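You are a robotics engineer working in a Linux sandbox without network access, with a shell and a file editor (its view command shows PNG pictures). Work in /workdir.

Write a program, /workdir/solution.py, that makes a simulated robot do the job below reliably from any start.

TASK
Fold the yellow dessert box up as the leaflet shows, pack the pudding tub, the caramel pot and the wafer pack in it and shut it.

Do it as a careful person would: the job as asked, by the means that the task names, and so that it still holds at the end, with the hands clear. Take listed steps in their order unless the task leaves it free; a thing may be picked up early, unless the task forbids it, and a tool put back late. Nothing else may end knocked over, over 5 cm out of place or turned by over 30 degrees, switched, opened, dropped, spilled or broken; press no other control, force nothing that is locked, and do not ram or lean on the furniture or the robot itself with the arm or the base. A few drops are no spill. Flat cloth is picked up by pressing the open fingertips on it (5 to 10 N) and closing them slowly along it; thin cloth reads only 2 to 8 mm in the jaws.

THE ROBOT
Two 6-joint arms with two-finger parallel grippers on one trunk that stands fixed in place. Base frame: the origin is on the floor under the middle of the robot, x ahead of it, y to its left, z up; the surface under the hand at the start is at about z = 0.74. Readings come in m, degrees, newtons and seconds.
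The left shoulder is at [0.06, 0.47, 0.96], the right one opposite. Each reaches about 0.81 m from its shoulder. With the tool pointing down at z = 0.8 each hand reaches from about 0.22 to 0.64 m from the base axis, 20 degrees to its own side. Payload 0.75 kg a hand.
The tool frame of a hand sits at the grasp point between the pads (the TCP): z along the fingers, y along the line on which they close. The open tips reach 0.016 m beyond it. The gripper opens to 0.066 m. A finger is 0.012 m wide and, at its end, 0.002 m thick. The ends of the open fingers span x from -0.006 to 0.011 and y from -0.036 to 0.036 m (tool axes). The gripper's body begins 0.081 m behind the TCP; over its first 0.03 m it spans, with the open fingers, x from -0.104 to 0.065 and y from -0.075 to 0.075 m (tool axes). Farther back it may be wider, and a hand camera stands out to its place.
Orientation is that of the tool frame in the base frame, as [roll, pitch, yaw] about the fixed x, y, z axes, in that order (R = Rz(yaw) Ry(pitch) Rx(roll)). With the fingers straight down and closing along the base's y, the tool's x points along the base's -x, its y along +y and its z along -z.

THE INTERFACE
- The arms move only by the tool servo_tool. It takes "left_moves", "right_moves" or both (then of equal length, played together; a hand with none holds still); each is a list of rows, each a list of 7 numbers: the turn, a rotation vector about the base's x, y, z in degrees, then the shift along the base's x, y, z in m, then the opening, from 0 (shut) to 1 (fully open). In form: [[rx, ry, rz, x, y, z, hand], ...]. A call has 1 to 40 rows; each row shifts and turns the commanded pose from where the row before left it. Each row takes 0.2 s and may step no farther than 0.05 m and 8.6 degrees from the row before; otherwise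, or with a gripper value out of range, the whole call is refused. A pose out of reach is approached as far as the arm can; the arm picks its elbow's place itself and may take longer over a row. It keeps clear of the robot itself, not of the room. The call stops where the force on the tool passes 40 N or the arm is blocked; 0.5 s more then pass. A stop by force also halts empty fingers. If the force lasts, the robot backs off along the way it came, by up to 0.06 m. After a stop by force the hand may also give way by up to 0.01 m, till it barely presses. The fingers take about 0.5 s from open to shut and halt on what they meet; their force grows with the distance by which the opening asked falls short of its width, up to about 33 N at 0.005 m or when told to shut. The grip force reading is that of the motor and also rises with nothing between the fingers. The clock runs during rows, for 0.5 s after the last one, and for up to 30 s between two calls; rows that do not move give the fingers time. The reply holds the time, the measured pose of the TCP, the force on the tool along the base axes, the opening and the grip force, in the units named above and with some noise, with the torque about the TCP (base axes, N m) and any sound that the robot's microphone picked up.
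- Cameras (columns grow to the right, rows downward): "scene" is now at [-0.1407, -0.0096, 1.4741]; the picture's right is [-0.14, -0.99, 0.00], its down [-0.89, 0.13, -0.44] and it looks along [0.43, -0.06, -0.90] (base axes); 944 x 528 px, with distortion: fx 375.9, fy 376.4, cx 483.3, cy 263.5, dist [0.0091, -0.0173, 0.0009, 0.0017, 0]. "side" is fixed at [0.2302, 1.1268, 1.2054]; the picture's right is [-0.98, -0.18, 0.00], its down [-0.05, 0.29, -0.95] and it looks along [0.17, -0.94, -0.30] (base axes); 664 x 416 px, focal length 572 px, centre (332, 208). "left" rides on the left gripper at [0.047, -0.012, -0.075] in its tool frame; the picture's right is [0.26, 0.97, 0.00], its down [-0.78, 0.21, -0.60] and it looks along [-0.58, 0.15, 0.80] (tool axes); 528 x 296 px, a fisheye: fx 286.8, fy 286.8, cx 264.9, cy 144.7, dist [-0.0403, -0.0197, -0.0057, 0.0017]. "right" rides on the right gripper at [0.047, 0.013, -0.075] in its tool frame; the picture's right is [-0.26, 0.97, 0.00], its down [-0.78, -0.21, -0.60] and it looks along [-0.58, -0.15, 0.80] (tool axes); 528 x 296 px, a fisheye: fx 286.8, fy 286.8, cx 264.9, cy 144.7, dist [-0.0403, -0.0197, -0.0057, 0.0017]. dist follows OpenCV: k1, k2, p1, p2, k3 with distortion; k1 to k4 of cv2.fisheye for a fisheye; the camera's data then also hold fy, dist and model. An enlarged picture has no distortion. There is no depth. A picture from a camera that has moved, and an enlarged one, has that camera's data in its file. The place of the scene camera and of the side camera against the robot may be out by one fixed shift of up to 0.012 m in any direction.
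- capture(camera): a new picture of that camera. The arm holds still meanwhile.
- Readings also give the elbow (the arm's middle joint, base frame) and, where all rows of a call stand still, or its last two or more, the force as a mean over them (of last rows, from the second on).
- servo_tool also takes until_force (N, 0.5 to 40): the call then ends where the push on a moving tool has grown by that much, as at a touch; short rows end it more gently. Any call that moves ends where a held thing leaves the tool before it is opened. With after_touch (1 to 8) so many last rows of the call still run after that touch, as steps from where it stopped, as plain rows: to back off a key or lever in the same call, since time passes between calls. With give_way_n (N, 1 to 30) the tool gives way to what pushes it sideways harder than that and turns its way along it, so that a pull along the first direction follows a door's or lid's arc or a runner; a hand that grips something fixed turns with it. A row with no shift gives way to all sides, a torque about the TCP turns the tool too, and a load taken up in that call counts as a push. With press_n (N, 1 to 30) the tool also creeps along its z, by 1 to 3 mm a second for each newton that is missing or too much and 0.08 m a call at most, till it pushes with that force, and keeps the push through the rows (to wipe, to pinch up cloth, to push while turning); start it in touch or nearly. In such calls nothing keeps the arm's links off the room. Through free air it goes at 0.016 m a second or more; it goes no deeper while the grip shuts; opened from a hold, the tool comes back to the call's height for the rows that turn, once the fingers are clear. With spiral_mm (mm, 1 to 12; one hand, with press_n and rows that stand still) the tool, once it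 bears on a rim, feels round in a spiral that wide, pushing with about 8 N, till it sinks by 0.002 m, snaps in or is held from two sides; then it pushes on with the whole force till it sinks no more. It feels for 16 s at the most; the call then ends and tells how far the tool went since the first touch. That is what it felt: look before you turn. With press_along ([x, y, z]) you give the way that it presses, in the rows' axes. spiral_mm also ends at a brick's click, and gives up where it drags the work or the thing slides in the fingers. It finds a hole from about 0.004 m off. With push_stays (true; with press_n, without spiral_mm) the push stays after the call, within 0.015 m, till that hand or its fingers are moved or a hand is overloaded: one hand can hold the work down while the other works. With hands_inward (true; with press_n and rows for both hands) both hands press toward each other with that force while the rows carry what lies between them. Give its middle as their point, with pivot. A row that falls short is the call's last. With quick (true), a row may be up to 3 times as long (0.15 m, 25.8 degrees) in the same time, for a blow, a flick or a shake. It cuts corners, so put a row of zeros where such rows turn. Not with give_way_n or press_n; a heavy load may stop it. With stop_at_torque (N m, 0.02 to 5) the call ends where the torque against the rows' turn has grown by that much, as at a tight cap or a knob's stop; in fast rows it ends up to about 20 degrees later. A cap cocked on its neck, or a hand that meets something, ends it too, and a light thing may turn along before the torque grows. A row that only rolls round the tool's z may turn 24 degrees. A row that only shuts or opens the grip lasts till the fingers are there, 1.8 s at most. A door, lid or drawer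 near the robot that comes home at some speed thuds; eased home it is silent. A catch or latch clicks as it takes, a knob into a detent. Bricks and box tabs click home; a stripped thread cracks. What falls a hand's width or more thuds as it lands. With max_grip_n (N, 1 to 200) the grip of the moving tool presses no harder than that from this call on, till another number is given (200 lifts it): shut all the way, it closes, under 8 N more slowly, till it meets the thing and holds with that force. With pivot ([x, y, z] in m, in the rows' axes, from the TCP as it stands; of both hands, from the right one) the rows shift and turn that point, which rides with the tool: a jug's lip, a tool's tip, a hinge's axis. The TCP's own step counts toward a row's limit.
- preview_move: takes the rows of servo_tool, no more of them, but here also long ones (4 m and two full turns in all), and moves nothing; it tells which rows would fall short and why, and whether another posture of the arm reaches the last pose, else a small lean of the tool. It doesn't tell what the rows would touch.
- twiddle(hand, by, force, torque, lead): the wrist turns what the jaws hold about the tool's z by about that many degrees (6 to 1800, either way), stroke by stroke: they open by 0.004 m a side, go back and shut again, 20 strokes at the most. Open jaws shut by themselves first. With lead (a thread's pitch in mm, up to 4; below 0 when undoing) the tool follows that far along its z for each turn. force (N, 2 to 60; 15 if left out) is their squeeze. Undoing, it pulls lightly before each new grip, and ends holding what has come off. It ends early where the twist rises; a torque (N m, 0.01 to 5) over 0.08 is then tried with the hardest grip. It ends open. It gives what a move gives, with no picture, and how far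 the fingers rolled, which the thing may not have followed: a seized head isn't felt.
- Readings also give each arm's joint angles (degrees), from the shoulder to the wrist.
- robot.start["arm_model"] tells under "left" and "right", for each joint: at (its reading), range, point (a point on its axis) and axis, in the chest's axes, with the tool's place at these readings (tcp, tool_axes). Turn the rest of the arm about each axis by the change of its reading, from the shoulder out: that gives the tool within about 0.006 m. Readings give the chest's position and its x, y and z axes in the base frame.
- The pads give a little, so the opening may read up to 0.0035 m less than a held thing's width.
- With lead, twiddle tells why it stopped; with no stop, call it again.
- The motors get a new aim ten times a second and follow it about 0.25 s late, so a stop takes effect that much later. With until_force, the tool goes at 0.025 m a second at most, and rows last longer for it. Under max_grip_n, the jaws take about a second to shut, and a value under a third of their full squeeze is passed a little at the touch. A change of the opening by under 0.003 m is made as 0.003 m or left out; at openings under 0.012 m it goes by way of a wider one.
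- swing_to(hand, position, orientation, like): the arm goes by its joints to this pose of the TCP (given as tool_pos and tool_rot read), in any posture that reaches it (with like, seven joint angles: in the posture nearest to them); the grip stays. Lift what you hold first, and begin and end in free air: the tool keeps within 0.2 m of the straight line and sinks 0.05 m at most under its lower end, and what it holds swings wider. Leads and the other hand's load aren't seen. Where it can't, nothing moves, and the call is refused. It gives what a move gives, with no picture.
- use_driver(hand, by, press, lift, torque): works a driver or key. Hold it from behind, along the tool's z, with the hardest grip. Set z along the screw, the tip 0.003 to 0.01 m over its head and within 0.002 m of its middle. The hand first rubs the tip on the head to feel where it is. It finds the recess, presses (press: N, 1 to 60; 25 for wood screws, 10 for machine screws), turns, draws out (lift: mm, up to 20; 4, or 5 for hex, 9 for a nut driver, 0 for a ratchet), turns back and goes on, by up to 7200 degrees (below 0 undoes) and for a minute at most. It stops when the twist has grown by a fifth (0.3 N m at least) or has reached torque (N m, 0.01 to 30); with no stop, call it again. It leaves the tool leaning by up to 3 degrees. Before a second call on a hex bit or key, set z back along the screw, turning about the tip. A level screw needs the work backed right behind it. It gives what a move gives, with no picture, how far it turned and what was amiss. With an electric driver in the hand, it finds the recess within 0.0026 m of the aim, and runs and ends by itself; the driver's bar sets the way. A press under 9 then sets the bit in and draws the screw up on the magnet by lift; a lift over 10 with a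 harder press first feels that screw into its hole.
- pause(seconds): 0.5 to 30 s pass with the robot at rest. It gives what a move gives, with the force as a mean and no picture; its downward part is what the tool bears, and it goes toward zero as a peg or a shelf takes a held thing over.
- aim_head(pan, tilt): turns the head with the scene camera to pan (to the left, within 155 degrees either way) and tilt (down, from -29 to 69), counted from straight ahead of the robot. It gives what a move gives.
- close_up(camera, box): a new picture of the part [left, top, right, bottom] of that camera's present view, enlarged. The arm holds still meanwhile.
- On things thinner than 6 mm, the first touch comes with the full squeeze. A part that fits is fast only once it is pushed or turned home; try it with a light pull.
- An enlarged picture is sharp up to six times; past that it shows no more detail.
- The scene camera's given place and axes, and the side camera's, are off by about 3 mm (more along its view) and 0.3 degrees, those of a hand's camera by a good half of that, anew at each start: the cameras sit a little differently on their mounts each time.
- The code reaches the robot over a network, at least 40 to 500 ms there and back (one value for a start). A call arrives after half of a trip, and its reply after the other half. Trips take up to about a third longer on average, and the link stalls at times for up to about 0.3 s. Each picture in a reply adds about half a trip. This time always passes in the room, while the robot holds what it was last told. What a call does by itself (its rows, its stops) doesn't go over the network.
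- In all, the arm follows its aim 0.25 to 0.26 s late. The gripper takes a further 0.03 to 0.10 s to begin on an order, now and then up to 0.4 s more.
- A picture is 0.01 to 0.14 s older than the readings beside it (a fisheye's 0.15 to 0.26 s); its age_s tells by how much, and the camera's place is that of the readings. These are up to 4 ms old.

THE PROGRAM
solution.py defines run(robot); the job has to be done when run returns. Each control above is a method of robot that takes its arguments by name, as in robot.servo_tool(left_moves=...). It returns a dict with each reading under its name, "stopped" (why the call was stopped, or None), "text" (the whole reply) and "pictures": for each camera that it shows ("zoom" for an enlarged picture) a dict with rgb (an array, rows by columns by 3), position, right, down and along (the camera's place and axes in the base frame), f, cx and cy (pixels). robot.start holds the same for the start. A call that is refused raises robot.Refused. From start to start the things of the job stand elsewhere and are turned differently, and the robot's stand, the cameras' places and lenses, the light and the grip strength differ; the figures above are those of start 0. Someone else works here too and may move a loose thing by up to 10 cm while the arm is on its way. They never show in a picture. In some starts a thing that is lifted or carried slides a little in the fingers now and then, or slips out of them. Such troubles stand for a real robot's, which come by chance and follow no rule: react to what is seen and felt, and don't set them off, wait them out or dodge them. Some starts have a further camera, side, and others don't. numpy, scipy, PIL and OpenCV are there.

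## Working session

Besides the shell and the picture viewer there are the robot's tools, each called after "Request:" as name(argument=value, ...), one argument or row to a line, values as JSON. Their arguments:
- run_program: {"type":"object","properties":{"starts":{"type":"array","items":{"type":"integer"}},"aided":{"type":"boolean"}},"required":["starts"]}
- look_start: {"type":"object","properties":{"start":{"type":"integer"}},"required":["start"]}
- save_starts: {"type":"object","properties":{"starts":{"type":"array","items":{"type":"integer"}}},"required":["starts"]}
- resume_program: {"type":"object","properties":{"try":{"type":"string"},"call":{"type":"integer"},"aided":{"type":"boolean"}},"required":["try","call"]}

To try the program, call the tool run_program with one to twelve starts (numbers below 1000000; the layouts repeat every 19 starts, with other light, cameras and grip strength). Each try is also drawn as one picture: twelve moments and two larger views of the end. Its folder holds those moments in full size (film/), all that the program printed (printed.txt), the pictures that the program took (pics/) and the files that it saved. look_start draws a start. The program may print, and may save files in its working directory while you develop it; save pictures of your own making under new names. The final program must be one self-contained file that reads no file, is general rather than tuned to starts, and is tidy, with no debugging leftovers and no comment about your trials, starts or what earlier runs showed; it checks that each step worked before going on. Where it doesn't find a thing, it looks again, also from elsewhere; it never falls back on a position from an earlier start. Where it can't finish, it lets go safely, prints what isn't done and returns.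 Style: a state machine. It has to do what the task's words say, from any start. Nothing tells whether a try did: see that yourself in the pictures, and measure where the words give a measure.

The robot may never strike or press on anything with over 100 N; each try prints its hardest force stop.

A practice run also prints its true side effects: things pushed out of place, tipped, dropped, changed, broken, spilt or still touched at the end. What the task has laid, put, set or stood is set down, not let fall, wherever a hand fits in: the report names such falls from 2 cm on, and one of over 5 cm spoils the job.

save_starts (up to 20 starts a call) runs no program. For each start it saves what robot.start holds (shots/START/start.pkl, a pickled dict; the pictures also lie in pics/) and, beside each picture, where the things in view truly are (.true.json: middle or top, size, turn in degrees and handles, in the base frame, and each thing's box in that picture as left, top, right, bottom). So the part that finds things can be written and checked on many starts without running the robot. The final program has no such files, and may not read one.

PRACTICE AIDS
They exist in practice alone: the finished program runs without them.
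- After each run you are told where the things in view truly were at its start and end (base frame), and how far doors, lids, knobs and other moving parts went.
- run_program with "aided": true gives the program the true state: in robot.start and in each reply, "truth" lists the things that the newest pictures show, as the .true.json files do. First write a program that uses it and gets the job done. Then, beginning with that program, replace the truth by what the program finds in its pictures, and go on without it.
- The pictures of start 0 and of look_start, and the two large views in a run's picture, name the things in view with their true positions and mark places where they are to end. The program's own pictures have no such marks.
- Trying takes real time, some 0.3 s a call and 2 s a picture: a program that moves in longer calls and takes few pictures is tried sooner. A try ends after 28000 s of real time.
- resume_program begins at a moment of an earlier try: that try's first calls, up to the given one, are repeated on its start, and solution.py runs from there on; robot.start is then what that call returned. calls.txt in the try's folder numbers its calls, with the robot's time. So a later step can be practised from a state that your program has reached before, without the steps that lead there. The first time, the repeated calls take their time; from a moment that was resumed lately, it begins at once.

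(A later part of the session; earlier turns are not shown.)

Request:
run_program(
  starts=[221,222,223,224,225,226,227,228,229,230,231,232],
)

```text
start 221: the program ran to its end; ended at 1234 s after 509 calls; force stops 0; side effects: none; picture: runs/115_start221/film.png
truly, at the start (base frame, m): yellow dessert box middle [0.441, -0.172, 0.757], turned -179.0 degrees; pudding tub middle [0.348, 0.203, 0.772], turned -140.0 degrees; yellow dessert box inside top [0.441, -0.173, 0.759], turned -179.0 degrees; caramel pot middle [0.367, 0.082, 0.772], turned -20.0 degrees; wafer pack middle [0.286, 0.111, 0.772], turned 85.0 degrees; yellow dessert box right side middle [0.325, -0.174, 0.757], turned to 0.0 degrees (shut 90.0, open 0.0); yellow dessert box right front ear middle [0.324, -0.081, 0.757], turned to -0.0 degrees (shut 90.0, open 0.0); yellow dessert box right back ear middle [0.327, -0.264, 0.757], turned to 0.0 degrees (shut 90.0, open 0.0); yellow dessert box inner wall middle [0.439, -0.027, 0.757], turned to 0.0 degrees (shut 90.0, open 0.0); yellow dessert box wall top middle [0.439, -0.054, 0.757], turned to -0.0 degrees (shut 90.0, open 0.0); white prep board middle [0.441, -0.173, 0.748], turned -89.0 degrees; yellow dessert box front wall middle [0.44, -0.081, 0.757], turned to -0.0 degrees (shut 90.0, open 0.0); yellow dessert box back wall middle [0.443, -0.263, 0.757], turned to -0.0 degrees (shut 90.0, open 0.0); yellow dessert box right lid wing middle [0.339, -0.353, 0.757], turned to 0.0 degrees (shut 90.0, open 0.0); yellow dessert box lid middle [0.444, -0.348, 0.757], turned to 0.0 degrees (shut 90.0, open 0.0); yellow dessert box left side middle [0.557, -0.17, 0.757], turned to 0.0 degrees (shut 90.0, open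 0.0)
truly, at the end (base frame, m): yellow dessert box middle [0.389, 0.006, 0.757], turned -177.0 degrees; pudding tub middle [0.341, 0.002, 0.775], turned -138.0 degrees; caramel pot middle [0.388, -0.016, 0.775], turned -18.0 degrees; wafer pack middle [0.436, -0.001, 0.775], turned 95.0 degrees; white prep board middle [0.441, -0.173, 0.748], turned -89.0 degrees; yellow dessert box wall top middle [0.386, 0.07, 0.806], turned to 83.3 degrees (shut 90.0, open 0.0); yellow dessert box front wall middle [0.386, 0.073, 0.782], turned to 89.4 degrees (shut 90.0, open 0.0); yellow dessert box right front ear middle [0.324, 0.067, 0.782], turned to 89.6 degrees (shut 90.0, open 0.0); yellow dessert box inner wall middle [0.386, 0.066, 0.783], turned to 95.8 degrees (shut 90.0, open 0.0); yellow dessert box lid flap middle [0.386, 0.061, 0.782], turned to 85.4 degrees (shut 90.0, open 0.0); yellow dessert box right back ear middle [0.328, -0.06, 0.782], turned to 90.0 degrees (shut 90.0, open 0.0); yellow dessert box left front ear middle [0.448, 0.073, 0.782], turned to 89.6 degrees (shut 90.0, open 0.0); yellow dessert box back wall middle [0.392, -0.061, 0.782], turned to 87.5 degrees (shut 90.0, open 0.0)
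truly, parts that move: yellow dessert box right side turns from 90 (shut) to 0 (open) degrees: 0 at the start, 0 to 147.8 on the way, 89.7 at the end; yellow dessert box right front ear turns from 90 (shut) to 0 (open) degrees: -0 at the start, -30.2 to 142.7 on the way, 89.6 at the end; yellow dessert box right back ear turns from 90 (shut) to 0 (open) degrees: 0 at the start, -30.2 to 172 on the way, 90 at the end; yellow dessert box inner wall turns from 90 (shut) to 0 (open) degrees: 0 at the start, 0 to 110 on the way, 95.8 at the end; yellow dessert box wall top turns from 90 (shut) to 0 (open) degrees: -0 at the start, -0 to 96.4 on the way, 83.3 at the end; yellow dessert box front wall turns from 90 (shut) to 0 (open) degrees: -0 at the start, -0 to 91.1 on the way, 89.4 at the end; yellow dessert box back wall turns from 90 (shut) to 0 (open) degrees: -0 at the start, -3.4 to 90.7 on the way, 87.5 at the end; yellow dessert box right lid wing turns from 90 (shut) to 0 (open) degrees: 0 at the start, -0.3 to 172 on the way, 92.8 at the end
clear_space: stopped in row 6 (left hand): the held thing left the tool; the commanded pose is now the measured one
The box is folded, packed and shut.

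start 222: the program ran to its end; ended at 1190 s after 504 calls; force stops 0; side effects: none; picture: runs/115_start222/film.png
truly, at the start (base frame, m): yellow dessert box middle [0.45, -0.278, 0.757], turned 180.0 degrees; pudding tub middle [0.402, 0.113, 0.772], turned -178.0 degrees; yellow dessert box inside top [0.45, -0.28, 0.759], turned 180.0 degrees; caramel pot middle [0.507, 0.073, 0.772], turned -94.0 degrees; wafer pack middle [0.548, 0.0, 0.772], turned -50.0 degrees; yellow dessert box right side middle [0.334, -0.278, 0.757], turned to 0.0 degrees (shut 90.0, open 0.0); yellow dessert box front wall middle [0.45, -0.188, 0.757], turned to -0.0 degrees (shut 90.0, open 0.0); white prep board middle [0.45, -0.28, 0.748], turned -90.0 degrees; yellow dessert box right front ear middle [0.334, -0.186, 0.757], turned to -0.0 degrees (shut 90.0, open 0.0); yellow dessert box wall top middle [0.45, -0.16, 0.757], turned to -0.0 degrees (shut 90.0, open 0.0); yellow dessert box back wall middle [0.45, -0.369, 0.757], turned to -0.0 degrees (shut 90.0, open 0.0); yellow dessert box right back ear middle [0.335, -0.369, 0.757], turned to 0.0 degrees (shut 90.0, open 0.0); yellow dessert box inner wall middle [0.45, -0.133, 0.757], turned to 0.0 degrees (shut 90.0, open 0.0); yellow dessert box left side middle [0.566, -0.278, 0.757], turned to 0.0 degrees (shut 90.0, open 0.0); yellow dessert box left front ear middle [0.566, -0.186, 0.757], turned to -0.0 degrees (shut 90.0, open 0.0); yellow dessert box left back ear middle [0.565, -0.369, 0.757], turned to 0.0 degrees (shut 90.0, open 0.0)
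truly, at the end (base frame, m): yellow dessert box middle [0.385, 0.012, 0.757], turned -177.0 degrees; pudding tub middle [0.337, 0.008, 0.775], turned -175.0 degrees; yellow dessert box inside top [0.385, 0.01, 0.759], turned -177.0 degrees; caramel pot middle [0.388, -0.013, 0.775], turned -91.0 degrees; wafer pack middle [0.432, 0.001, 0.775], turned -86.0 degrees; white prep board middle [0.45, -0.28, 0.748], turned -90.0 degrees; yellow dessert box wall top middle [0.382, 0.075, 0.806], turned to 87.6 degrees (shut 90.0, open 0.0); yellow dessert box front wall middle [0.382, 0.079, 0.782], turned to 89.4 degrees (shut 90.0, open 0.0); yellow dessert box right front ear middle [0.319, 0.072, 0.782], turned to 89.6 degrees (shut 90.0, open 0.0); yellow dessert box inner wall middle [0.382, 0.072, 0.782], turned to 91.5 degrees (shut 90.0, open 0.0); yellow dessert box lid flap middle [0.382, 0.067, 0.782], turned to 85.3 degrees (shut 90.0, open 0.0); yellow dessert box left front ear middle [0.444, 0.078, 0.782], turned to 89.6 degrees (shut 90.0, open 0.0); yellow dessert box right back ear middle [0.324, -0.055, 0.782], turned to 90.0 degrees (shut 90.0, open 0.0); yellow dessert box back wall middle [0.388, -0.056, 0.782], turned to 87.6 degrees (shut 90.0, open 0.0)
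truly, parts that move: yellow dessert box right side turns from 90 (shut) to 0 (open) degrees: 0 at the start, -0.2 to 147.1 on the way, 89.7 at the end; yellow dessert box front wall turns from 90 (shut) to 0 (open) degrees: -0 at the start, -0 to 90.9 on the way, 89.4 at the end; yellow dessert box right front ear turns from 90 (shut) to 0 (open) degrees: -0 at the start, -28.1 to 136.5 on the way, 89.6 at the end; yellow dessert box wall top turns from 90 (shut) to 0 (open) degrees: -0 at the start, -0 to 96.3 on the way, 87.6 at the end; yellow dessert box back wall turns from 90 (shut) to 0 (open) degrees: -0 at the start, -3.4 to 90.7 on the way, 87.6 at the end; yellow dessert box right back ear turns from 90 (shut) to 0 (open) degrees: 0 at the start, -28.1 to 170.4 on the way, 90 at the end; yellow dessert box inner wall turns from 90 (shut) to 0 (open) degrees: 0 at the start, 0 to 108.9 on the way, 91.5 at the end; yellow dessert box left side turns from 90 (shut) to 0 (open) degrees: 0 at the start, 0 to 146 on the way, 89.7 at the end
The box is folded, packed and shut.

start 223: the program ran to its end; ended at 1201 s after 521 calls; force stops 0; side effects: none; picture: runs/115_start223/film.png
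truly, at the start (base frame, m): yellow dessert box middle [0.387, -0.207, 0.757], turned -178.0 degrees; pudding tub middle [0.462, 0.164, 0.772], turned -69.0 degrees; yellow dessert box inside top [0.387, -0.209, 0.759], turned -178.0 degrees; caramel pot middle [0.346, 0.167, 0.772], turned 179.0 degrees; wafer pack middle [0.324, 0.101, 0.772], turned -174.0 degrees; yellow dessert box right front ear middle [0.269, -0.118, 0.757], turned to -0.0 degrees (shut 90.0, open 0.0); yellow dessert box right side middle [0.272, -0.21, 0.757], turned to 0.0 degrees (shut 90.0, open 0.0); yellow dessert box front wall middle [0.385, -0.116, 0.757], turned to -0.0 degrees (shut 90.0, open 0.0); yellow dessert box wall top middle [0.384, -0.089, 0.757], turned to -0.0 degrees (shut 90.0, open 0.0); yellow dessert box inner wall middle [0.383, -0.062, 0.757], turned to 0.0 degrees (shut 90.0, open 0.0); white prep board middle [0.387, -0.209, 0.748], turned -88.0 degrees; yellow dessert box right back ear middle [0.274, -0.301, 0.757], turned to 0.0 degrees (shut 90.0, open 0.0); yellow dessert box back wall middle [0.39, -0.298, 0.757], turned to -0.0 degrees (shut 90.0, open 0.0); yellow dessert box left front ear middle [0.5, -0.111, 0.757], turned to -0.0 degrees (shut 90.0, open 0.0); yellow dessert box left side middle [0.503, -0.204, 0.757], turned to 0.0 degrees (shut 90.0, open 0.0); yellow dessert box left back ear middle [0.505, -0.294, 0.757], turned to 0.0 degrees (shut 90.0, open 0.0)
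truly, at the end (base frame, m): yellow dessert box middle [0.4, 0.008, 0.757], turned -178.0 degrees; pudding tub middle [0.352, 0.003, 0.775], turned -67.0 degrees; yellow dessert box inside top [0.4, 0.007, 0.759], turned -178.0 degrees; caramel pot middle [0.398, -0.016, 0.775], turned -178.0 degrees; wafer pack middle [0.444, 0.0, 0.775], turned -87.0 degrees; white prep board middle [0.387, -0.208, 0.748], turned -88.0 degrees; yellow dessert box wall top middle [0.397, 0.072, 0.806], turned to 86.6 degrees (shut 90.0, open 0.0); yellow dessert box right front ear middle [0.335, 0.069, 0.782], turned to 89.6 degrees (shut 90.0, open 0.0); yellow dessert box front wall middle [0.397, 0.075, 0.782], turned to 89.4 degrees (shut 90.0, open 0.0); yellow dessert box right back ear middle [0.338, -0.057, 0.782], turned to 89.7 degrees (shut 90.0, open 0.0); yellow dessert box inner wall middle [0.397, 0.068, 0.782], turned to 92.5 degrees (shut 90.0, open 0.0); yellow dessert box lid flap middle [0.397, 0.064, 0.782], turned to 85.6 degrees (shut 90.0, open 0.0); yellow dessert box back wall middle [0.402, -0.059, 0.782], turned to 87.5 degrees (shut 90.0, open 0.0); yellow dessert box left front ear middle [0.459, 0.074, 0.782], turned to 89.6 degrees (shut 90.0, open 0.0)
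truly, parts that move: yellow dessert box right front ear turns from 90 (shut) to 0 (open) degrees: -0 at the start, -28.6 to 145.6 on the way, 89.6 at the end; yellow dessert box right side turns from 90 (shut) to 0 (open) degrees: 0 at the start, 0 to 147.3 on the way, 89.8 at the end; yellow dessert box front wall turns from 90 (shut) to 0 (open) degrees: -0 at the start, -1.1 to 91.2 on the way, 89.4 at the end; yellow dessert box wall top turns from 90 (shut) to 0 (open) degrees: -0 at the start, -0 to 96.4 on the way, 86.6 at the end; yellow dessert box inner wall turns from 90 (shut) to 0 (open) degrees: 0 at the start, 0 to 108.7 on the way, 92.5 at the end; yellow dessert box right back ear turns from 90 (shut) to 0 (open) degrees: 0 at the start, -28.6 to 171.9 on the way, 89.7 at the end; yellow dessert box back wall turns from 90 (shut) to 0 (open) degrees: -0 at the start, -3.3 to 90.7 on the way, 87.5 at the end; yellow dessert box left front ear turns from 90 (shut) to 0 (open) degrees: -0 at the start, -21.1 to 138.1 on the way, 89.6 at the end
The box is folded, packed and shut.

start 224: the program ran to its end; ended at 1112 s after 431 calls; force stops 0; side effects: none; picture: runs/115_start224/film.png
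truly, at the start (base frame, m): yellow dessert box middle [0.443, 0.005, 0.757], turned -180.0 degrees; pudding tub middle [0.447, 0.232, 0.772], turned 92.0 degrees; yellow dessert box inside top [0.443, 0.004, 0.759], turned -180.0 degrees; caramel pot middle [0.326, 0.236, 0.772], turned 46.0 degrees; wafer pack middle [0.515, 0.339, 0.772], turned 1.0 degrees; yellow dessert box right side middle [0.327, 0.005, 0.757], turned to 0.0 degrees (shut 90.0, open 0.0); yellow dessert box right back ear middle [0.328, -0.086, 0.757], turned to 0.0 degrees (shut 90.0, open 0.0); yellow dessert box right front ear middle [0.326, 0.097, 0.757], turned to -0.0 degrees (shut 90.0, open 0.0); white prep board middle [0.443, 0.004, 0.748], turned -90.0 degrees; yellow dessert box back wall middle [0.443, -0.085, 0.757], turned to -0.0 degrees (shut 90.0, open 0.0); yellow dessert box front wall middle [0.442, 0.096, 0.757], turned to -0.0 degrees (shut 90.0, open 0.0); yellow dessert box wall top middle [0.442, 0.124, 0.757], turned to -0.0 degrees (shut 90.0, open 0.0); yellow dessert box right lid wing middle [0.339, -0.174, 0.757], turned to 0.0 degrees (shut 90.0, open 0.0); yellow dessert box inner wall middle [0.442, 0.151, 0.757], turned to 0.0 degrees (shut 90.0, open 0.0); yellow dessert box lid middle [0.444, -0.171, 0.757], turned to 0.0 degrees (shut 90.0, open 0.0); yellow dessert box left side middle [0.558, 0.006, 0.757], turned to 0.0 degrees (shut 90.0, open 0.0)
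truly, at the end (base frame, m): yellow dessert box middle [0.392, 0.006, 0.757], turned -179.0 degrees; pudding tub middle [0.344, -0.001, 0.775], turned 92.0 degrees; yellow dessert box inside top [0.392, 0.005, 0.759], turned -179.0 degrees; caramel pot middle [0.391, -0.024, 0.775], turned 46.0 degrees; wafer pack middle [0.438, -0.008, 0.775], turned 91.0 degrees; yellow dessert box wall top middle [0.39, 0.07, 0.806], turned to 82.5 degrees (shut 90.0, open 0.0); yellow dessert box right front ear middle [0.328, 0.069, 0.782], turned to 89.6 degrees (shut 90.0, open 0.0); yellow dessert box front wall middle [0.39, 0.073, 0.782], turned to 89.4 degrees (shut 90.0, open 0.0); yellow dessert box inner wall middle [0.39, 0.066, 0.783], turned to 96.6 degrees (shut 90.0, open 0.0); yellow dessert box right back ear middle [0.328, -0.058, 0.782], turned to 90.6 degrees (shut 90.0, open 0.0); yellow dessert box back wall middle [0.393, -0.061, 0.782], turned to 87.6 degrees (shut 90.0, open 0.0); yellow dessert box lid flap middle [0.391, 0.062, 0.782], turned to 85.5 degrees (shut 90.0, open 0.0); yellow dessert box left front ear middle [0.453, 0.071, 0.782], turned to 89.6 degrees (shut 90.0, open 0.0)
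truly, parts that move: yellow dessert box right side turns from 90 (shut) to 0 (open) degrees: 0 at the start, -0.1 to 147.5 on the way, 89.7 at the end; yellow dessert box right back ear turns from 90 (shut) to 0 (open) degrees: 0 at the start, -29 to 170.7 on the way, 90.6 at the end; yellow dessert box right front ear turns from 90 (shut) to 0 (open) degrees: -0 at the start, -29 to 143.1 on the way, 89.6 at the end; yellow dessert box back wall turns from 90 (shut) to 0 (open) degrees: -0 at the start, -3.4 to 90.7 on the way, 87.6 at the end; yellow dessert box front wall turns from 90 (shut) to 0 (open) degrees: -0 at the start, -0 to 91 on the way, 89.4 at the end; yellow dessert box wall top turns from 90 (shut) to 0 (open) degrees: -0 at the start, -0 to 96.7 on the way, 82.5 at the end; yellow dessert box right lid wing turns from 90 (shut) to 0 (open) degrees: 0 at the start, 0 to 172 on the way, 93.4 at the end; yellow dessert box inner wall turns from 90 (shut) to 0 (open) degrees: 0 at the start, 0 to 109.6 on the way, 96.6 at the end
The box is folded, packed and shut.

start 225: the program ran to its end; ended at 341 s after 183 calls; force stops 0; side effects: none; picture: runs/115_start225/film.png
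truly, at the start (base frame, m): yellow dessert box middle [0.441, -0.11, 0.757], turned 180.0 degrees; pudding tub middle [0.354, 0.209, 0.772], turned 73.0 degrees; yellow dessert box inside top [0.441, -0.112, 0.759], turned 180.0 degrees; caramel pot middle [0.569, 0.117, 0.772], turned -13.0 degrees; wafer pack middle [0.552, 0.214, 0.772], turned 165.0 degrees; yellow dessert box right side middle [0.325, -0.109, 0.757], turned to 0.0 degrees (shut 90.0, open 0.0); yellow dessert box right front ear middle [0.326, -0.017, 0.757], turned to -0.0 degrees (shut 90.0, open 0.0); yellow dessert box right back ear middle [0.325, -0.2, 0.757], turned to 0.0 degrees (shut 90.0, open 0.0); white prep board middle [0.441, -0.112, 0.748], turned -90.0 degrees; yellow dessert box front wall middle [0.441, -0.019, 0.757], turned to -0.0 degrees (shut 90.0, open 0.0); yellow dessert box wall top middle [0.441, 0.008, 0.757], turned to -0.0 degrees (shut 90.0, open 0.0); yellow dessert box back wall middle [0.441, -0.201, 0.757], turned to -0.0 degrees (shut 90.0, open 0.0); yellow dessert box inner wall middle [0.442, 0.035, 0.757], turned to 0.0 degrees (shut 90.0, open 0.0); yellow dessert box right lid wing middle [0.335, -0.289, 0.757], turned to 0.0 degrees (shut 90.0, open 0.0); yellow dessert box left side middle [0.557, -0.11, 0.757], turned to 0.0 degrees (shut 90.0, open 0.0); yellow dessert box lid middle [0.44, -0.286, 0.757], turned to 0.0 degrees (shut 90.0, open 0.0)
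truly, at the end (base frame, m): yellow dessert box middle [0.441, -0.11, 0.757], turned 180.0 degrees; pudding tub middle [0.354, 0.209, 0.772], turned 73.0 degrees; yellow dessert box inside top [0.441, -0.112, 0.759], turned 180.0 degrees; caramel pot middle [0.569, 0.117, 0.772], turned -13.0 degrees; wafer pack middle [0.552, 0.214, 0.772], turned 165.0 degrees; yellow dessert box lid flap middle [0.44, -0.367, 0.757], turned to 0.0 degrees (shut 90.0, open 0.0); yellow dessert box right lid wing middle [0.335, -0.289, 0.757], turned to 0.0 degrees (shut 90.0, open 0.0); yellow dessert box lid middle [0.44, -0.286, 0.757], turned to 0.0 degrees (shut 90.0, open 0.0); yellow dessert box right back ear middle [0.325, -0.2, 0.757], turned to 0.0 degrees (shut 90.0, open 0.0); yellow dessert box back wall middle [0.441, -0.201, 0.757], turned to -0.0 degrees (shut 90.0, open 0.0); yellow dessert box left lid wing middle [0.545, -0.289, 0.757], turned to 0.0 degrees (shut 90.0, open 0.0); yellow dessert box right side middle [0.325, -0.109, 0.757], turned to 0.0 degrees (shut 90.0, open 0.0); yellow dessert box left back ear middle [0.556, -0.201, 0.757], turned to 0.0 degrees (shut 90.0, open 0.0); white prep board middle [0.441, -0.112, 0.748], turned -90.0 degrees
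truly, parts that move: yellow dessert box right side turns from 90 (shut) to 0 (open) degrees: 0 at the start, 0 to 0 on the way, 0 at the end; yellow dessert box right front ear turns from 90 (shut) to 0 (open) degrees: -0 at the start, -0 to -0 on the way, -0 at the end; yellow dessert box right back ear turns from 90 (shut) to 0 (open) degrees: 0 at the start, 0 to 0 on the way, 0 at the end; yellow dessert box front wall turns from 90 (shut) to 0 (open) degrees: -0 at the start, -0 to -0 on the way, -0 at the end; yellow dessert box wall top turns from 90 (shut) to 0 (open) degrees: -0 at the start, -0 to -0 on the way, -0 at the end; yellow dessert box back wall turns from 90 (shut) to 0 (open) degrees: -0 at the start, -0 to -0 on the way, -0 at the end; yellow dessert box inner wall turns from 90 (shut) to 0 (open) degrees: 0 at the start, 0 to 0 on the way, 0 at the end; yellow dessert box right lid wing turns from 90 (shut) to 0 (open) degrees: 0 at the start, 0 to 0 on the way, 0 at the end
clear_space: the wafer pack is no longer where it was
clear_space: the wafer pack is no longer where it was
clear_space: the wafer pack is no longer where it was
clear_space: the wafer pack is no longer where it was
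clear_space: the wafer pack is no longer where it was
clear_space: the wafer pack is no longer where it was
clear_space: the wafer pack is no longer where it was
clear_space: the wafer pack is no longer where it was
clear_space: the wafer pack is no longer where it was
clear_space: the wafer pack is no longer where it was
clear_space: the wafer pack is no longer where it was
clear_space: the wafer pack is no longer where it was
Not done: clear space and all that follows (12 tries to clear space were not enough).

start 226: the program ran to its end; ended at 1140 s after 504 calls; force stops 0; side effects: none; picture: runs/115_start226/film.png
truly, at the start (base frame, m): yellow dessert box middle [0.442, -0.246, 0.757], turned 179.0 degrees; pudding tub middle [0.315, -0.075, 0.772], turned 85.0 degrees; yellow dessert box inside top [0.442, -0.248, 0.759], turned 179.0 degrees; caramel pot middle [0.389, 0.128, 0.772], turned 145.0 degrees; wafer pack middle [0.468, 0.138, 0.772], turned -125.0 degrees; yellow dessert box right side middle [0.326, -0.245, 0.757], turned to 0.0 degrees (shut 90.0, open 0.0); yellow dessert box right back ear middle [0.326, -0.335, 0.757], turned to 0.0 degrees (shut 90.0, open 0.0); yellow dessert box inner wall middle [0.444, -0.101, 0.757], turned to 0.0 degrees (shut 90.0, open 0.0); yellow dessert box right front ear middle [0.328, -0.152, 0.757], turned to -0.0 degrees (shut 90.0, open 0.0); yellow dessert box wall top middle [0.443, -0.128, 0.757], turned to -0.0 degrees (shut 90.0, open 0.0); white prep board middle [0.442, -0.248, 0.748], turned -91.0 degrees; yellow dessert box back wall middle [0.441, -0.337, 0.757], turned to -0.0 degrees (shut 90.0, open 0.0); yellow dessert box front wall middle [0.443, -0.155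, 0.757], turned to -0.0 degrees (shut 90.0, open 0.0); yellow dessert box right lid wing middle [0.335, -0.424, 0.757], turned to 0.0 degrees (shut 90.0, open 0.0); yellow dessert box lid middle [0.44, -0.423, 0.757], turned to 0.0 degrees (shut 90.0, open 0.0); yellow dessert box left side middle [0.558, -0.248, 0.757], turned to 0.0 degrees (shut 90.0, open 0.0)
truly, at the end (base frame, m): yellow dessert box middle [0.391, 0.002, 0.757], turned -179.0 degrees; pudding tub middle [0.344, -0.003, 0.775], turned 58.0 degrees; yellow dessert box inside top [0.391, 0.001, 0.759], turned -179.0 degrees; caramel pot middle [0.394, -0.022, 0.775], turned 143.0 degrees; wafer pack middle [0.438, -0.01, 0.775], turned -87.0 degrees; white prep board middle [0.442, -0.247, 0.748], turned -91.0 degrees; yellow dessert box wall top middle [0.39, 0.066, 0.806], turned to 81.5 degrees (shut 90.0, open 0.0); yellow dessert box right front ear middle [0.328, 0.065, 0.782], turned to 89.6 degrees (shut 90.0, open 0.0); yellow dessert box front wall middle [0.39, 0.069, 0.782], turned to 89.5 degrees (shut 90.0, open 0.0); yellow dessert box right back ear middle [0.327, -0.062, 0.782], turned to 90.1 degrees (shut 90.0, open 0.0); yellow dessert box back wall middle [0.392, -0.065, 0.782], turned to 87.6 degrees (shut 90.0, open 0.0); yellow dessert box inner wall middle [0.39, 0.062, 0.783], turned to 97.6 degrees (shut 90.0, open 0.0); yellow dessert box lid flap middle [0.39, 0.058, 0.782], turned to 85.4 degrees (shut 90.0, open 0.0); yellow dessert box left front ear middle [0.453, 0.067, 0.782], turned to 89.6 degrees (shut 90.0, open 0.0); yellow dessert box left back ear middle [0.457, -0.06, 0.782], turned to 90.1 degrees (shut 90.0, open 0.0)
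truly, parts that move: yellow dessert box right side turns from 90 (shut) to 0 (open) degrees: 0 at the start, 0 to 146.8 on the way, 89.7 at the end; yellow dessert box right back ear turns from 90 (shut) to 0 (open) degrees: 0 at the start, -27.7 to 170.9 on the way, 90.1 at the end; yellow dessert box inner wall turns from 90 (shut) to 0 (open) degrees: 0 at the start, 0 to 109.8 on the way, 97.6 at the end; yellow dessert box right front ear turns from 90 (shut) to 0 (open) degrees: -0 at the start, -27.7 to 140 on the way, 89.6 at the end; yellow dessert box wall top turns from 90 (shut) to 0 (open) degrees: -0 at the start, -0 to 96.4 on the way, 81.5 at the end; yellow dessert box back wall turns from 90 (shut) to 0 (open) degrees: -0 at the start, -3.4 to 90.7 on the way, 87.6 at the end; yellow dessert box front wall turns from 90 (shut) to 0 (open) degrees: -0 at the start, -0 to 91 on the way, 89.5 at the end; yellow dessert box right lid wing turns from 90 (shut) to 0 (open) degrees: 0 at the start, -0.1 to 172 on the way, 92.5 at the end
clear_space: the caramel pot is no longer where it was
The box is folded, packed and shut.

start 227: the program ran to its end; ended at 1136 s after 485 calls; force stops 0; side effects: none; picture: runs/115_start227/film.png
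truly, at the start (base frame, m): yellow dessert box middle [0.493, -0.149, 0.757], turned 179.0 degrees; pudding tub middle [0.417, 0.075, 0.772], turned 164.0 degrees; yellow dessert box inside top [0.493, -0.151, 0.759], turned 179.0 degrees; caramel pot middle [0.411, 0.222, 0.772], turned 12.0 degrees; wafer pack middle [0.488, 0.105, 0.772], turned 97.0 degrees; yellow dessert box right side middle [0.378, -0.147, 0.757], turned to 0.0 degrees (shut 90.0, open 0.0); yellow dessert box right back ear middle [0.376, -0.237, 0.757], turned to 0.0 degrees (shut 90.0, open 0.0); yellow dessert box right front ear middle [0.379, -0.055, 0.757], turned to -0.0 degrees (shut 90.0, open 0.0); yellow dessert box back wall middle [0.492, -0.24, 0.757], turned to -0.0 degrees (shut 90.0, open 0.0); white prep board middle [0.493, -0.151, 0.748], turned -91.0 degrees; yellow dessert box right lid wing middle [0.386, -0.326, 0.757], turned to 0.0 degrees (shut 90.0, open 0.0); yellow dessert box front wall middle [0.495, -0.058, 0.757], turned to -0.0 degrees (shut 90.0, open 0.0); yellow dessert box wall top middle [0.495, -0.031, 0.757], turned to -0.0 degrees (shut 90.0, open 0.0); yellow dessert box lid middle [0.491, -0.325, 0.757], turned to 0.0 degrees (shut 90.0, open 0.0); yellow dessert box inner wall middle [0.495, -0.004, 0.757], turned to 0.0 degrees (shut 90.0, open 0.0); yellow dessert box left side middle [0.609, -0.151, 0.757], turned to 0.0 degrees (shut 90.0, open 0.0)
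truly, at the end (base frame, m): yellow dessert box middle [0.422, 0.038, 0.757], turned -180.0 degrees; pudding tub middle [0.371, 0.033, 0.775], turned 165.0 degrees; caramel pot middle [0.423, 0.014, 0.775], turned 12.0 degrees; wafer pack middle [0.468, 0.029, 0.775], turned 90.0 degrees; yellow dessert box right front ear middle [0.36, 0.101, 0.782], turned to 89.6 degrees (shut 90.0, open 0.0); yellow dessert box wall top middle [0.422, 0.101, 0.806], turned to 82.2 degrees (shut 90.0, open 0.0); yellow dessert box front wall middle [0.422, 0.104, 0.782], turned to 89.5 degrees (shut 90.0, open 0.0); white prep board middle [0.493, -0.15, 0.748], turned -91.0 degrees; yellow dessert box inner wall middle [0.422, 0.097, 0.783], turned to 96.8 degrees (shut 90.0, open 0.0); yellow dessert box lid flap middle [0.422, 0.093, 0.785], turned to 86.6 degrees (shut 90.0, open 0.0); yellow dessert box left front ear middle [0.485, 0.101, 0.782], turned to 89.6 degrees (shut 90.0, open 0.0); yellow dessert box right side middle [0.331, 0.037, 0.782], turned to 89.7 degrees (shut 90.0, open 0.0); yellow dessert box right lid wing middle [0.336, 0.033, 0.787], turned to 92.3 degrees (shut 90.0, open 0.0)
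truly, parts that move: yellow dessert box right side turns from 90 (shut) to 0 (open) degrees: 0 at the start, -0.6 to 145.6 on the way, 89.7 at the end; yellow dessert box right back ear turns from 90 (shut) to 0 (open) degrees: 0 at the start, -24.8 to 171.8 on the way, 94.2 at the end; yellow dessert box right front ear turns from 90 (shut) to 0 (open) degrees: -0 at the start, -24.8 to 142.4 on the way, 89.6 at the end; yellow dessert box back wall turns from 90 (shut) to 0 (open) degrees: -0 at the start, -3.4 to 90.7 on the way, 90.7 at the end; yellow dessert box right lid wing turns from 90 (shut) to 0 (open) degrees: 0 at the start, 0 to 172 on the way, 92.3 at the end; yellow dessert box front wall turns from 90 (shut) to 0 (open) degrees: -0 at the start, -0 to 91.1 on the way, 89.5 at the end; yellow dessert box wall top turns from 90 (shut) to 0 (open) degrees: -0 at the start, -0 to 96.6 on the way, 82.2 at the end; yellow dessert box lid turns from 90 (shut) to 0 (open) degrees: 0 at the start, -0.3 to 93.1 on the way, 93.1 at the end
The box is folded, packed and shut.

start 228: the program ran to its end; ended at 1044 s after 454 calls; force stops 0; side effects: none; picture: runs/115_start228/film.png
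truly, at the start (base frame, m): yellow dessert box middle [0.397, -0.026, 0.757], turned 180.0 degrees; pudding tub middle [0.434, 0.217, 0.772], turned -55.0 degrees; yellow dessert box inside top [0.397, -0.028, 0.759], turned 180.0 degrees; caramel pot middle [0.306, 0.31, 0.772], turned 4.0 degrees; wafer pack middle [0.524, 0.146, 0.772], turned -74.0 degrees; yellow dessert box back wall middle [0.396, -0.117, 0.757], turned to -0.0 degrees (shut 90.0, open 0.0); yellow dessert box right side middle [0.281, -0.025, 0.757], turned to 0.0 degrees (shut 90.0, open 0.0); yellow dessert box right back ear middle [0.28, -0.115, 0.757], turned to 0.0 degrees (shut 90.0, open 0.0); white prep board middle [0.397, -0.028, 0.748], turned -90.0 degrees; yellow dessert box lid middle [0.395, -0.202, 0.757], turned to 0.0 degrees (shut 90.0, open 0.0); yellow dessert box front wall middle [0.397, 0.065, 0.757], turned to -0.0 degrees (shut 90.0, open 0.0); yellow dessert box right lid wing middle [0.29, -0.204, 0.757], turned to 0.0 degrees (shut 90.0, open 0.0); yellow dessert box right front ear middle [0.282, 0.068, 0.757], turned to -0.0 degrees (shut 90.0, open 0.0); yellow dessert box wall top middle [0.398, 0.092, 0.757], turned to -0.0 degrees (shut 90.0, open 0.0); yellow dessert box left side middle [0.512, -0.027, 0.757], turned to 0.0 degrees (shut 90.0, open 0.0); yellow dessert box left back ear middle [0.511, -0.117, 0.757], turned to 0.0 degrees (shut 90.0, open 0.0)
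truly, at the end (base frame, m): yellow dessert box middle [0.394, 0.006, 0.757], turned -179.0 degrees; pudding tub middle [0.346, 0.001, 0.775], turned -55.0 degrees; yellow dessert box inside top [0.394, 0.004, 0.759], turned -179.0 degrees; caramel pot middle [0.394, -0.022, 0.775], turned 5.0 degrees; wafer pack middle [0.442, -0.004, 0.775], turned -87.0 degrees; yellow dessert box wall top middle [0.393, 0.07, 0.806], turned to 88.5 degrees (shut 90.0, open 0.0); yellow dessert box right front ear middle [0.331, 0.068, 0.782], turned to 89.6 degrees (shut 90.0, open 0.0); yellow dessert box front wall middle [0.393, 0.073, 0.782], turned to 89.4 degrees (shut 90.0, open 0.0); yellow dessert box inner wall middle [0.393, 0.066, 0.782], turned to 90.7 degrees (shut 90.0, open 0.0); yellow dessert box right back ear middle [0.331, -0.059, 0.782], turned to 89.7 degrees (shut 90.0, open 0.0); yellow dessert box lid flap middle [0.393, 0.061, 0.78], turned to 84.6 degrees (shut 90.0, open 0.0); yellow dessert box back wall middle [0.396, -0.062, 0.782], turned to 87.6 degrees (shut 90.0, open 0.0); yellow dessert box left front ear middle [0.455, 0.071, 0.782], turned to 89.6 degrees (shut 90.0, open 0.0)
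truly, parts that move: yellow dessert box back wall turns from 90 (shut) to 0 (open) degrees: -0 at the start, -3.4 to 90.7 on the way, 87.6 at the end; yellow dessert box right side turns from 90 (shut) to 0 (open) degrees: 0 at the start, 0 to 146 on the way, 89.8 at the end; yellow dessert box right back ear turns from 90 (shut) to 0 (open) degrees: 0 at the start, -25.6 to 170.1 on the way, 89.7 at the end; yellow dessert box lid turns from 90 (shut) to 0 (open) degrees: 0 at the start, -0.2 to 95 on the way, 95 at the end; yellow dessert box front wall turns from 90 (shut) to 0 (open) degrees: -0 at the start, -0 to 91.1 on the way, 89.4 at the end; yellow dessert box right lid wing turns from 90 (shut) to 0 (open) degrees: 0 at the start, -0.1 to 172 on the way, 92.3 at the end; yellow dessert box right front ear turns from 90 (shut) to 0 (open) degrees: -0 at the start, -25.7 to 142.6 on the way, 89.6 at the end; yellow dessert box wall top turns from 90 (shut) to 0 (open) degrees: -0 at the start, -0 to 96.7 on the way, 88.5 at the end
The box is folded, packed and shut.

start 229: the program ran to its end; ended at 1237 s after 505 calls; force stops 0; side effects: none; picture: runs/115_start229/film.png
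truly, at the start (base frame, m): yellow dessert box middle [0.442, -0.135, 0.757], turned 179.0 degrees; pudding tub middle [0.34, 0.157, 0.772], turned -145.0 degrees; yellow dessert box inside top [0.442, -0.137, 0.759], turned 179.0 degrees; caramel pot middle [0.569, 0.186, 0.772], turned -88.0 degrees; wafer pack middle [0.444, 0.1, 0.772], turned -139.0 degrees; yellow dessert box right side middle [0.326, -0.134, 0.757], turned to 0.0 degrees (shut 90.0, open 0.0); yellow dessert box right front ear middle [0.327, -0.042, 0.757], turned to -0.0 degrees (shut 90.0, open 0.0); yellow dessert box right back ear middle [0.326, -0.224, 0.757], turned to 0.0 degrees (shut 90.0, open 0.0); yellow dessert box front wall middle [0.443, -0.044, 0.757], turned to -0.0 degrees (shut 90.0, open 0.0); white prep board middle [0.442, -0.137, 0.748], turned -91.0 degrees; yellow dessert box wall top middle [0.443, -0.017, 0.757], turned to -0.0 degrees (shut 90.0, open 0.0); yellow dessert box back wall middle [0.441, -0.226, 0.757], turned to -0.0 degrees (shut 90.0, open 0.0); yellow dessert box inner wall middle [0.444, 0.01, 0.757], turned to 0.0 degrees (shut 90.0, open 0.0); yellow dessert box right lid wing middle [0.335, -0.313, 0.757], turned to 0.0 degrees (shut 90.0, open 0.0); yellow dessert box left side middle [0.558, -0.137, 0.757], turned to 0.0 degrees (shut 90.0, open 0.0); yellow dessert box lid middle [0.44, -0.312, 0.757], turned to 0.0 degrees (shut 90.0, open 0.0)
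truly, at the end (base frame, m): yellow dessert box middle [0.393, 0.013, 0.757], turned -179.0 degrees; pudding tub middle [0.344, 0.007, 0.775], turned -143.0 degrees; yellow dessert box inside top [0.393, 0.011, 0.759], turned -179.0 degrees; caramel pot middle [0.393, -0.012, 0.775], turned -88.0 degrees; wafer pack middle [0.442, -0.004, 0.775], turned -88.0 degrees; white prep board middle [0.442, -0.137, 0.748], turned -91.0 degrees; yellow dessert box wall top middle [0.393, 0.076, 0.806], turned to 82.4 degrees (shut 90.0, open 0.0); yellow dessert box right front ear middle [0.33, 0.076, 0.782], turned to 89.6 degrees (shut 90.0, open 0.0); yellow dessert box front wall middle [0.393, 0.08, 0.782], turned to 89.4 degrees (shut 90.0, open 0.0); yellow dessert box inner wall middle [0.393, 0.073, 0.783], turned to 96.7 degrees (shut 90.0, open 0.0); yellow dessert box lid flap middle [0.393, 0.068, 0.782], turned to 85.4 degrees (shut 90.0, open 0.0); yellow dessert box left front ear middle [0.455, 0.077, 0.782], turned to 89.6 degrees (shut 90.0, open 0.0); yellow dessert box right back ear middle [0.33, -0.051, 0.782], turned to 90.3 degrees (shut 90.0, open 0.0); yellow dessert box back wall middle [0.394, -0.055, 0.782], turned to 87.6 degrees (shut 90.0, open 0.0)
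truly, parts that move: yellow dessert box right side turns from 90 (shut) to 0 (open) degrees: 0 at the start, 0 to 145.8 on the way, 89.8 at the end; yellow dessert box right front ear turns from 90 (shut) to 0 (open) degrees: -0 at the start, -25.1 to 144.1 on the way, 89.6 at the end; yellow dessert box right back ear turns from 90 (shut) to 0 (open) degrees: 0 at the start, -25.1 to 172 on the way, 90.3 at the end; yellow dessert box front wall turns from 90 (shut) to 0 (open) degrees: -0 at the start, -0 to 91.2 on the way, 89.4 at the end; yellow dessert box wall top turns from 90 (shut) to 0 (open) degrees: -0 at the start, -0 to 96.6 on the way, 82.4 at the end; yellow dessert box back wall turns from 90 (shut) to 0 (open) degrees: -0 at the start, -3.3 to 90.7 on the way, 87.6 at the end; yellow dessert box inner wall turns from 90 (shut) to 0 (open) degrees: 0 at the start, 0 to 109.4 on the way, 96.7 at the end; yellow dessert box right lid wing turns from 90 (shut) to 0 (open) degrees: 0 at the start, 0 to 157.9 on the way, 88.4 at the end
pack: the wafer pack is no longer where it was
The box is folded, packed and shut.

start 230: the program ran to its end; ended at 1114 s after 498 calls; force stops 0; side effects: none; picture: runs/115_start230/film.png
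truly, at the start (base frame, m): yellow dessert box middle [0.442, -0.163, 0.757], turned 180.0 degrees; pudding tub middle [0.337, 0.179, 0.772], turned -54.0 degrees; yellow dessert box inside top [0.442, -0.165, 0.759], turned 180.0 degrees; caramel pot middle [0.503, 0.067, 0.772], turned -61.0 degrees; wafer pack middle [0.466, 0.203, 0.772], turned 122.0 degrees; yellow dessert box right front ear middle [0.327, -0.071, 0.757], turned to -0.0 degrees (shut 90.0, open 0.0); yellow dessert box right side middle [0.327, -0.163, 0.757], turned to 0.0 degrees (shut 90.0, open 0.0); yellow dessert box front wall middle [0.442, -0.073, 0.757], turned to -0.0 degrees (shut 90.0, open 0.0); yellow dessert box wall top middle [0.442, -0.045, 0.757], turned to -0.0 degrees (shut 90.0, open 0.0); yellow dessert box inner wall middle [0.443, -0.018, 0.757], turned to 0.0 degrees (shut 90.0, open 0.0); white prep board middle [0.442, -0.165, 0.748], turned -90.0 degrees; yellow dessert box right back ear middle [0.327, -0.253, 0.757], turned to 0.0 degrees (shut 90.0, open 0.0); yellow dessert box back wall middle [0.442, -0.254, 0.757], turned to -0.0 degrees (shut 90.0, open 0.0); yellow dessert box left front ear middle [0.558, -0.071, 0.757], turned to -0.0 degrees (shut 90.0, open 0.0); yellow dessert box left side middle [0.558, -0.164, 0.757], turned to 0.0 degrees (shut 90.0, open 0.0); yellow dessert box right lid wing middle [0.337, -0.342, 0.757], turned to 0.0 degrees (shut 90.0, open 0.0)
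truly, at the end (base frame, m): yellow dessert box middle [0.395, 0.006, 0.757], turned -177.0 degrees; pudding tub middle [0.345, 0.002, 0.775], turned -51.0 degrees; yellow dessert box inside top [0.395, 0.004, 0.759], turned -177.0 degrees; caramel pot middle [0.397, -0.02, 0.775], turned -61.0 degrees; wafer pack middle [0.443, -0.001, 0.775], turned 94.0 degrees; white prep board middle [0.442, -0.165, 0.748], turned -90.0 degrees; yellow dessert box wall top middle [0.392, 0.069, 0.806], turned to 79.1 degrees (shut 90.0, open 0.0); yellow dessert box front wall middle [0.392, 0.073, 0.782], turned to 89.5 degrees (shut 90.0, open 0.0); yellow dessert box right front ear middle [0.33, 0.066, 0.782], turned to 89.6 degrees (shut 90.0, open 0.0); yellow dessert box right back ear middle [0.334, -0.06, 0.782], turned to 90.2 degrees (shut 90.0, open 0.0); yellow dessert box inner wall middle [0.393, 0.066, 0.783], turned to 99.9 degrees (shut 90.0, open 0.0); yellow dessert box back wall middle [0.399, -0.061, 0.782], turned to 87.5 degrees (shut 90.0, open 0.0); yellow dessert box lid flap middle [0.393, 0.061, 0.782], turned to 85.7 degrees (shut 90.0, open 0.0); yellow dessert box left front ear middle [0.455, 0.072, 0.782], turned to 89.6 degrees (shut 90.0, open 0.0)
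truly, parts that move: yellow dessert box right front ear turns from 90 (shut) to 0 (open) degrees: -0 at the start, -25.6 to 142.7 on the way, 89.6 at the end; yellow dessert box right side turns from 90 (shut) to 0 (open) degrees: 0 at the start, 0 to 146 on the way, 89.8 at the end; yellow dessert box front wall turns from 90 (shut) to 0 (open) degrees: -0 at the start, -0 to 90.9 on the way, 89.5 at the end; yellow dessert box wall top turns from 90 (shut) to 0 (open) degrees: -0 at the start, -0 to 96.7 on the way, 79.1 at the end; yellow dessert box inner wall turns from 90 (shut) to 0 (open) degrees: 0 at the start, 0 to 109.4 on the way, 99.9 at the end; yellow dessert box right back ear turns from 90 (shut) to 0 (open) degrees: 0 at the start, -25.5 to 172 on the way, 90.2 at the end; yellow dessert box back wall turns from 90 (shut) to 0 (open) degrees: -0 at the start, -3.4 to 90.7 on the way, 87.5 at the end; yellow dessert box left front ear turns from 90 (shut) to 0 (open) degrees: -0 at the start, -24.1 to 140.7 on the way, 89.6 at the end
The box is folded, packed and shut.

start 231: the program ran to its end; ended at 1095 s after 455 calls; force stops 0; side effects: none; picture: runs/115_start231/film.png
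truly, at the start (base frame, m): yellow dessert box middle [0.445, -0.038, 0.757], turned -179.0 degrees; pudding tub middle [0.307, 0.147, 0.772], turned -135.0 degrees; yellow dessert box inside top [0.445, -0.04, 0.759], turned -179.0 degrees; caramel pot middle [0.568, 0.239, 0.772], turned 138.0 degrees; wafer pack middle [0.409, 0.225, 0.772], turned 167.0 degrees; yellow dessert box right side middle [0.329, -0.039, 0.757], turned to 0.0 degrees (shut 90.0, open 0.0); yellow dessert box right back ear middle [0.33, -0.13, 0.757], turned to 0.0 degrees (shut 90.0, open 0.0); yellow dessert box back wall middle [0.446, -0.129, 0.757], turned to -0.0 degrees (shut 90.0, open 0.0); yellow dessert box right front ear middle [0.328, 0.053, 0.757], turned to -0.0 degrees (shut 90.0, open 0.0); white prep board middle [0.445, -0.04, 0.748], turned -89.0 degrees; yellow dessert box right lid wing middle [0.342, -0.218, 0.757], turned to 0.0 degrees (shut 90.0, open 0.0); yellow dessert box front wall middle [0.444, 0.053, 0.757], turned to -0.0 degrees (shut 90.0, open 0.0); yellow dessert box lid middle [0.447, -0.214, 0.757], turned to 0.0 degrees (shut 90.0, open 0.0); yellow dessert box wall top middle [0.444, 0.08, 0.757], turned to -0.0 degrees (shut 90.0, open 0.0); yellow dessert box inner wall middle [0.443, 0.107, 0.757], turned to 0.0 degrees (shut 90.0, open 0.0); yellow dessert box left side middle [0.561, -0.037, 0.757], turned to 0.0 degrees (shut 90.0, open 0.0)
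truly, at the end (base frame, m): yellow dessert box middle [0.391, 0.006, 0.757], turned -178.0 degrees; pudding tub middle [0.339, -0.001, 0.775], turned -134.0 degrees; yellow dessert box inside top [0.391, 0.005, 0.759], turned -178.0 degrees; caramel pot middle [0.392, -0.023, 0.775], turned 141.0 degrees; wafer pack middle [0.439, -0.004, 0.775], turned -88.0 degrees; yellow dessert box wall top middle [0.389, 0.07, 0.806], turned to 84.4 degrees (shut 90.0, open 0.0); yellow dessert box right front ear middle [0.326, 0.068, 0.782], turned to 89.6 degrees (shut 90.0, open 0.0); yellow dessert box front wall middle [0.389, 0.073, 0.782], turned to 89.4 degrees (shut 90.0, open 0.0); yellow dessert box inner wall middle [0.389, 0.066, 0.783], turned to 94.8 degrees (shut 90.0, open 0.0); yellow dessert box lid flap middle [0.389, 0.062, 0.78], turned to 84.8 degrees (shut 90.0, open 0.0); yellow dessert box right back ear middle [0.328, -0.059, 0.782], turned to 90.4 degrees (shut 90.0, open 0.0); yellow dessert box back wall middle [0.393, -0.061, 0.782], turned to 87.6 degrees (shut 90.0, open 0.0); yellow dessert box left front ear middle [0.451, 0.072, 0.782], turned to 89.6 degrees (shut 90.0, open 0.0)
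truly, parts that move: yellow dessert box right side turns from 90 (shut) to 0 (open) degrees: 0 at the start, 0 to 147.3 on the way, 89.8 at the end; yellow dessert box right back ear turns from 90 (shut) to 0 (open) degrees: 0 at the start, -28.4 to 172 on the way, 90.4 at the end; yellow dessert box back wall turns from 90 (shut) to 0 (open) degrees: -0 at the start, -3.3 to 90.7 on the way, 87.6 at the end; yellow dessert box right front ear turns from 90 (shut) to 0 (open) degrees: -0 at the start, -28.4 to 143.2 on the way, 89.6 at the end; yellow dessert box right lid wing turns from 90 (shut) to 0 (open) degrees: 0 at the start, 0 to 172 on the way, 92.5 at the end; yellow dessert box front wall turns from 90 (shut) to 0 (open) degrees: -0 at the start, -0 to 90.8 on the way, 89.4 at the end; yellow dessert box lid turns from 90 (shut) to 0 (open) degrees: 0 at the start, -0.4 to 94.9 on the way, 94.9 at the end; yellow dessert box wall top turns from 90 (shut) to 0 (open) degrees: -0 at the start, -0 to 96.7 on the way, 84.4 at the end
The box is folded, packed and shut.

start 232: the program ran to its end; ended at 1268 s after 466 calls; force stops 0; side effects: none; picture: runs/115_start232/film.png
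truly, at the start (base frame, m): yellow dessert box middle [0.437, -0.106, 0.757], turned -179.0 degrees; pudding tub middle [0.381, 0.14, 0.772], turned 100.0 degrees; yellow dessert box inside top [0.437, -0.108, 0.759], turned -179.0 degrees; caramel pot middle [0.467, 0.185, 0.772], turned 122.0 degrees; wafer pack middle [0.543, 0.254, 0.772], turned -172.0 degrees; yellow dessert box right side middle [0.322, -0.107, 0.757], turned to 0.0 degrees (shut 90.0, open 0.0); yellow dessert box right back ear middle [0.323, -0.198, 0.757], turned to 0.0 degrees (shut 90.0, open 0.0); yellow dessert box right front ear middle [0.321, -0.015, 0.757], turned to -0.0 degrees (shut 90.0, open 0.0); yellow dessert box inner wall middle [0.435, 0.039, 0.757], turned to 0.0 degrees (shut 90.0, open 0.0); white prep board middle [0.437, -0.108, 0.748], turned -89.0 degrees; yellow dessert box back wall middle [0.438, -0.197, 0.757], turned to -0.0 degrees (shut 90.0, open 0.0); yellow dessert box wall top middle [0.436, 0.012, 0.757], turned to -0.0 degrees (shut 90.0, open 0.0); yellow dessert box front wall middle [0.436, -0.015, 0.757], turned to -0.0 degrees (shut 90.0, open 0.0); yellow dessert box right lid wing middle [0.335, -0.286, 0.757], turned to 0.0 degrees (shut 90.0, open 0.0); yellow dessert box lid middle [0.439, -0.282, 0.757], turned to 0.0 degrees (shut 90.0, open 0.0); yellow dessert box left side middle [0.553, -0.104, 0.757], turned to 0.0 degrees (shut 90.0, open 0.0)
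truly, at the end (base frame, m): yellow dessert box middle [0.391, 0.003, 0.757], turned -179.0 degrees; pudding tub middle [0.343, -0.004, 0.775], turned 87.0 degrees; yellow dessert box inside top [0.391, 0.002, 0.759], turned -179.0 degrees; caramel pot middle [0.391, -0.024, 0.775], turned 122.0 degrees; wafer pack middle [0.437, -0.011, 0.775], turned -87.0 degrees; yellow dessert box wall top middle [0.39, 0.067, 0.806], turned to 83.9 degrees (shut 90.0, open 0.0); white prep board middle [0.437, -0.107, 0.748], turned -89.0 degrees; yellow dessert box right front ear middle [0.328, 0.066, 0.782], turned to 89.6 degrees (shut 90.0, open 0.0); yellow dessert box front wall middle [0.39, 0.07, 0.782], turned to 89.4 degrees (shut 90.0, open 0.0); yellow dessert box right back ear middle [0.327, -0.06, 0.782], turned to 90.7 degrees (shut 90.0, open 0.0); yellow dessert box inner wall middle [0.39, 0.063, 0.783], turned to 95.2 degrees (shut 90.0, open 0.0); yellow dessert box back wall middle [0.392, -0.064, 0.782], turned to 87.6 degrees (shut 90.0, open 0.0); yellow dessert box lid flap middle [0.39, 0.059, 0.782], turned to 85.7 degrees (shut 90.0, open 0.0); yellow dessert box left front ear middle [0.453, 0.068, 0.782], turned to 89.6 degrees (shut 90.0, open 0.0)
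truly, parts that move: yellow dessert box right side turns from 90 (shut) to 0 (open) degrees: 0 at the start, 0 to 146.6 on the way, 89.7 at the end; yellow dessert box right back ear turns from 90 (shut) to 0 (open) degrees: 0 at the start, -27.2 to 170.6 on the way, 90.7 at the end; yellow dessert box right front ear turns from 90 (shut) to 0 (open) degrees: -0 at the start, -27.2 to 141.5 on the way, 89.6 at the end; yellow dessert box inner wall turns from 90 (shut) to 0 (open) degrees: 0 at the start, 0 to 110 on the way, 95.2 at the end; yellow dessert box back wall turns from 90 (shut) to 0 (open) degrees: -0 at the start, -3.4 to 90.7 on the way, 87.6 at the end; yellow dessert box wall top turns from 90 (shut) to 0 (open) degrees: -0 at the start, -0 to 96.7 on the way, 83.9 at the end; yellow dessert box front wall turns from 90 (shut) to 0 (open) degrees: -0 at the start, -0 to 91.1 on the way, 89.4 at the end; yellow dessert box right lid wing turns from 90 (shut) to 0 (open) degrees: 0 at the start, -0.2 to 172 on the way, 93.9 at the end
pack: the pudding tub is no longer where it was
The box is folded, packed and shut.
```

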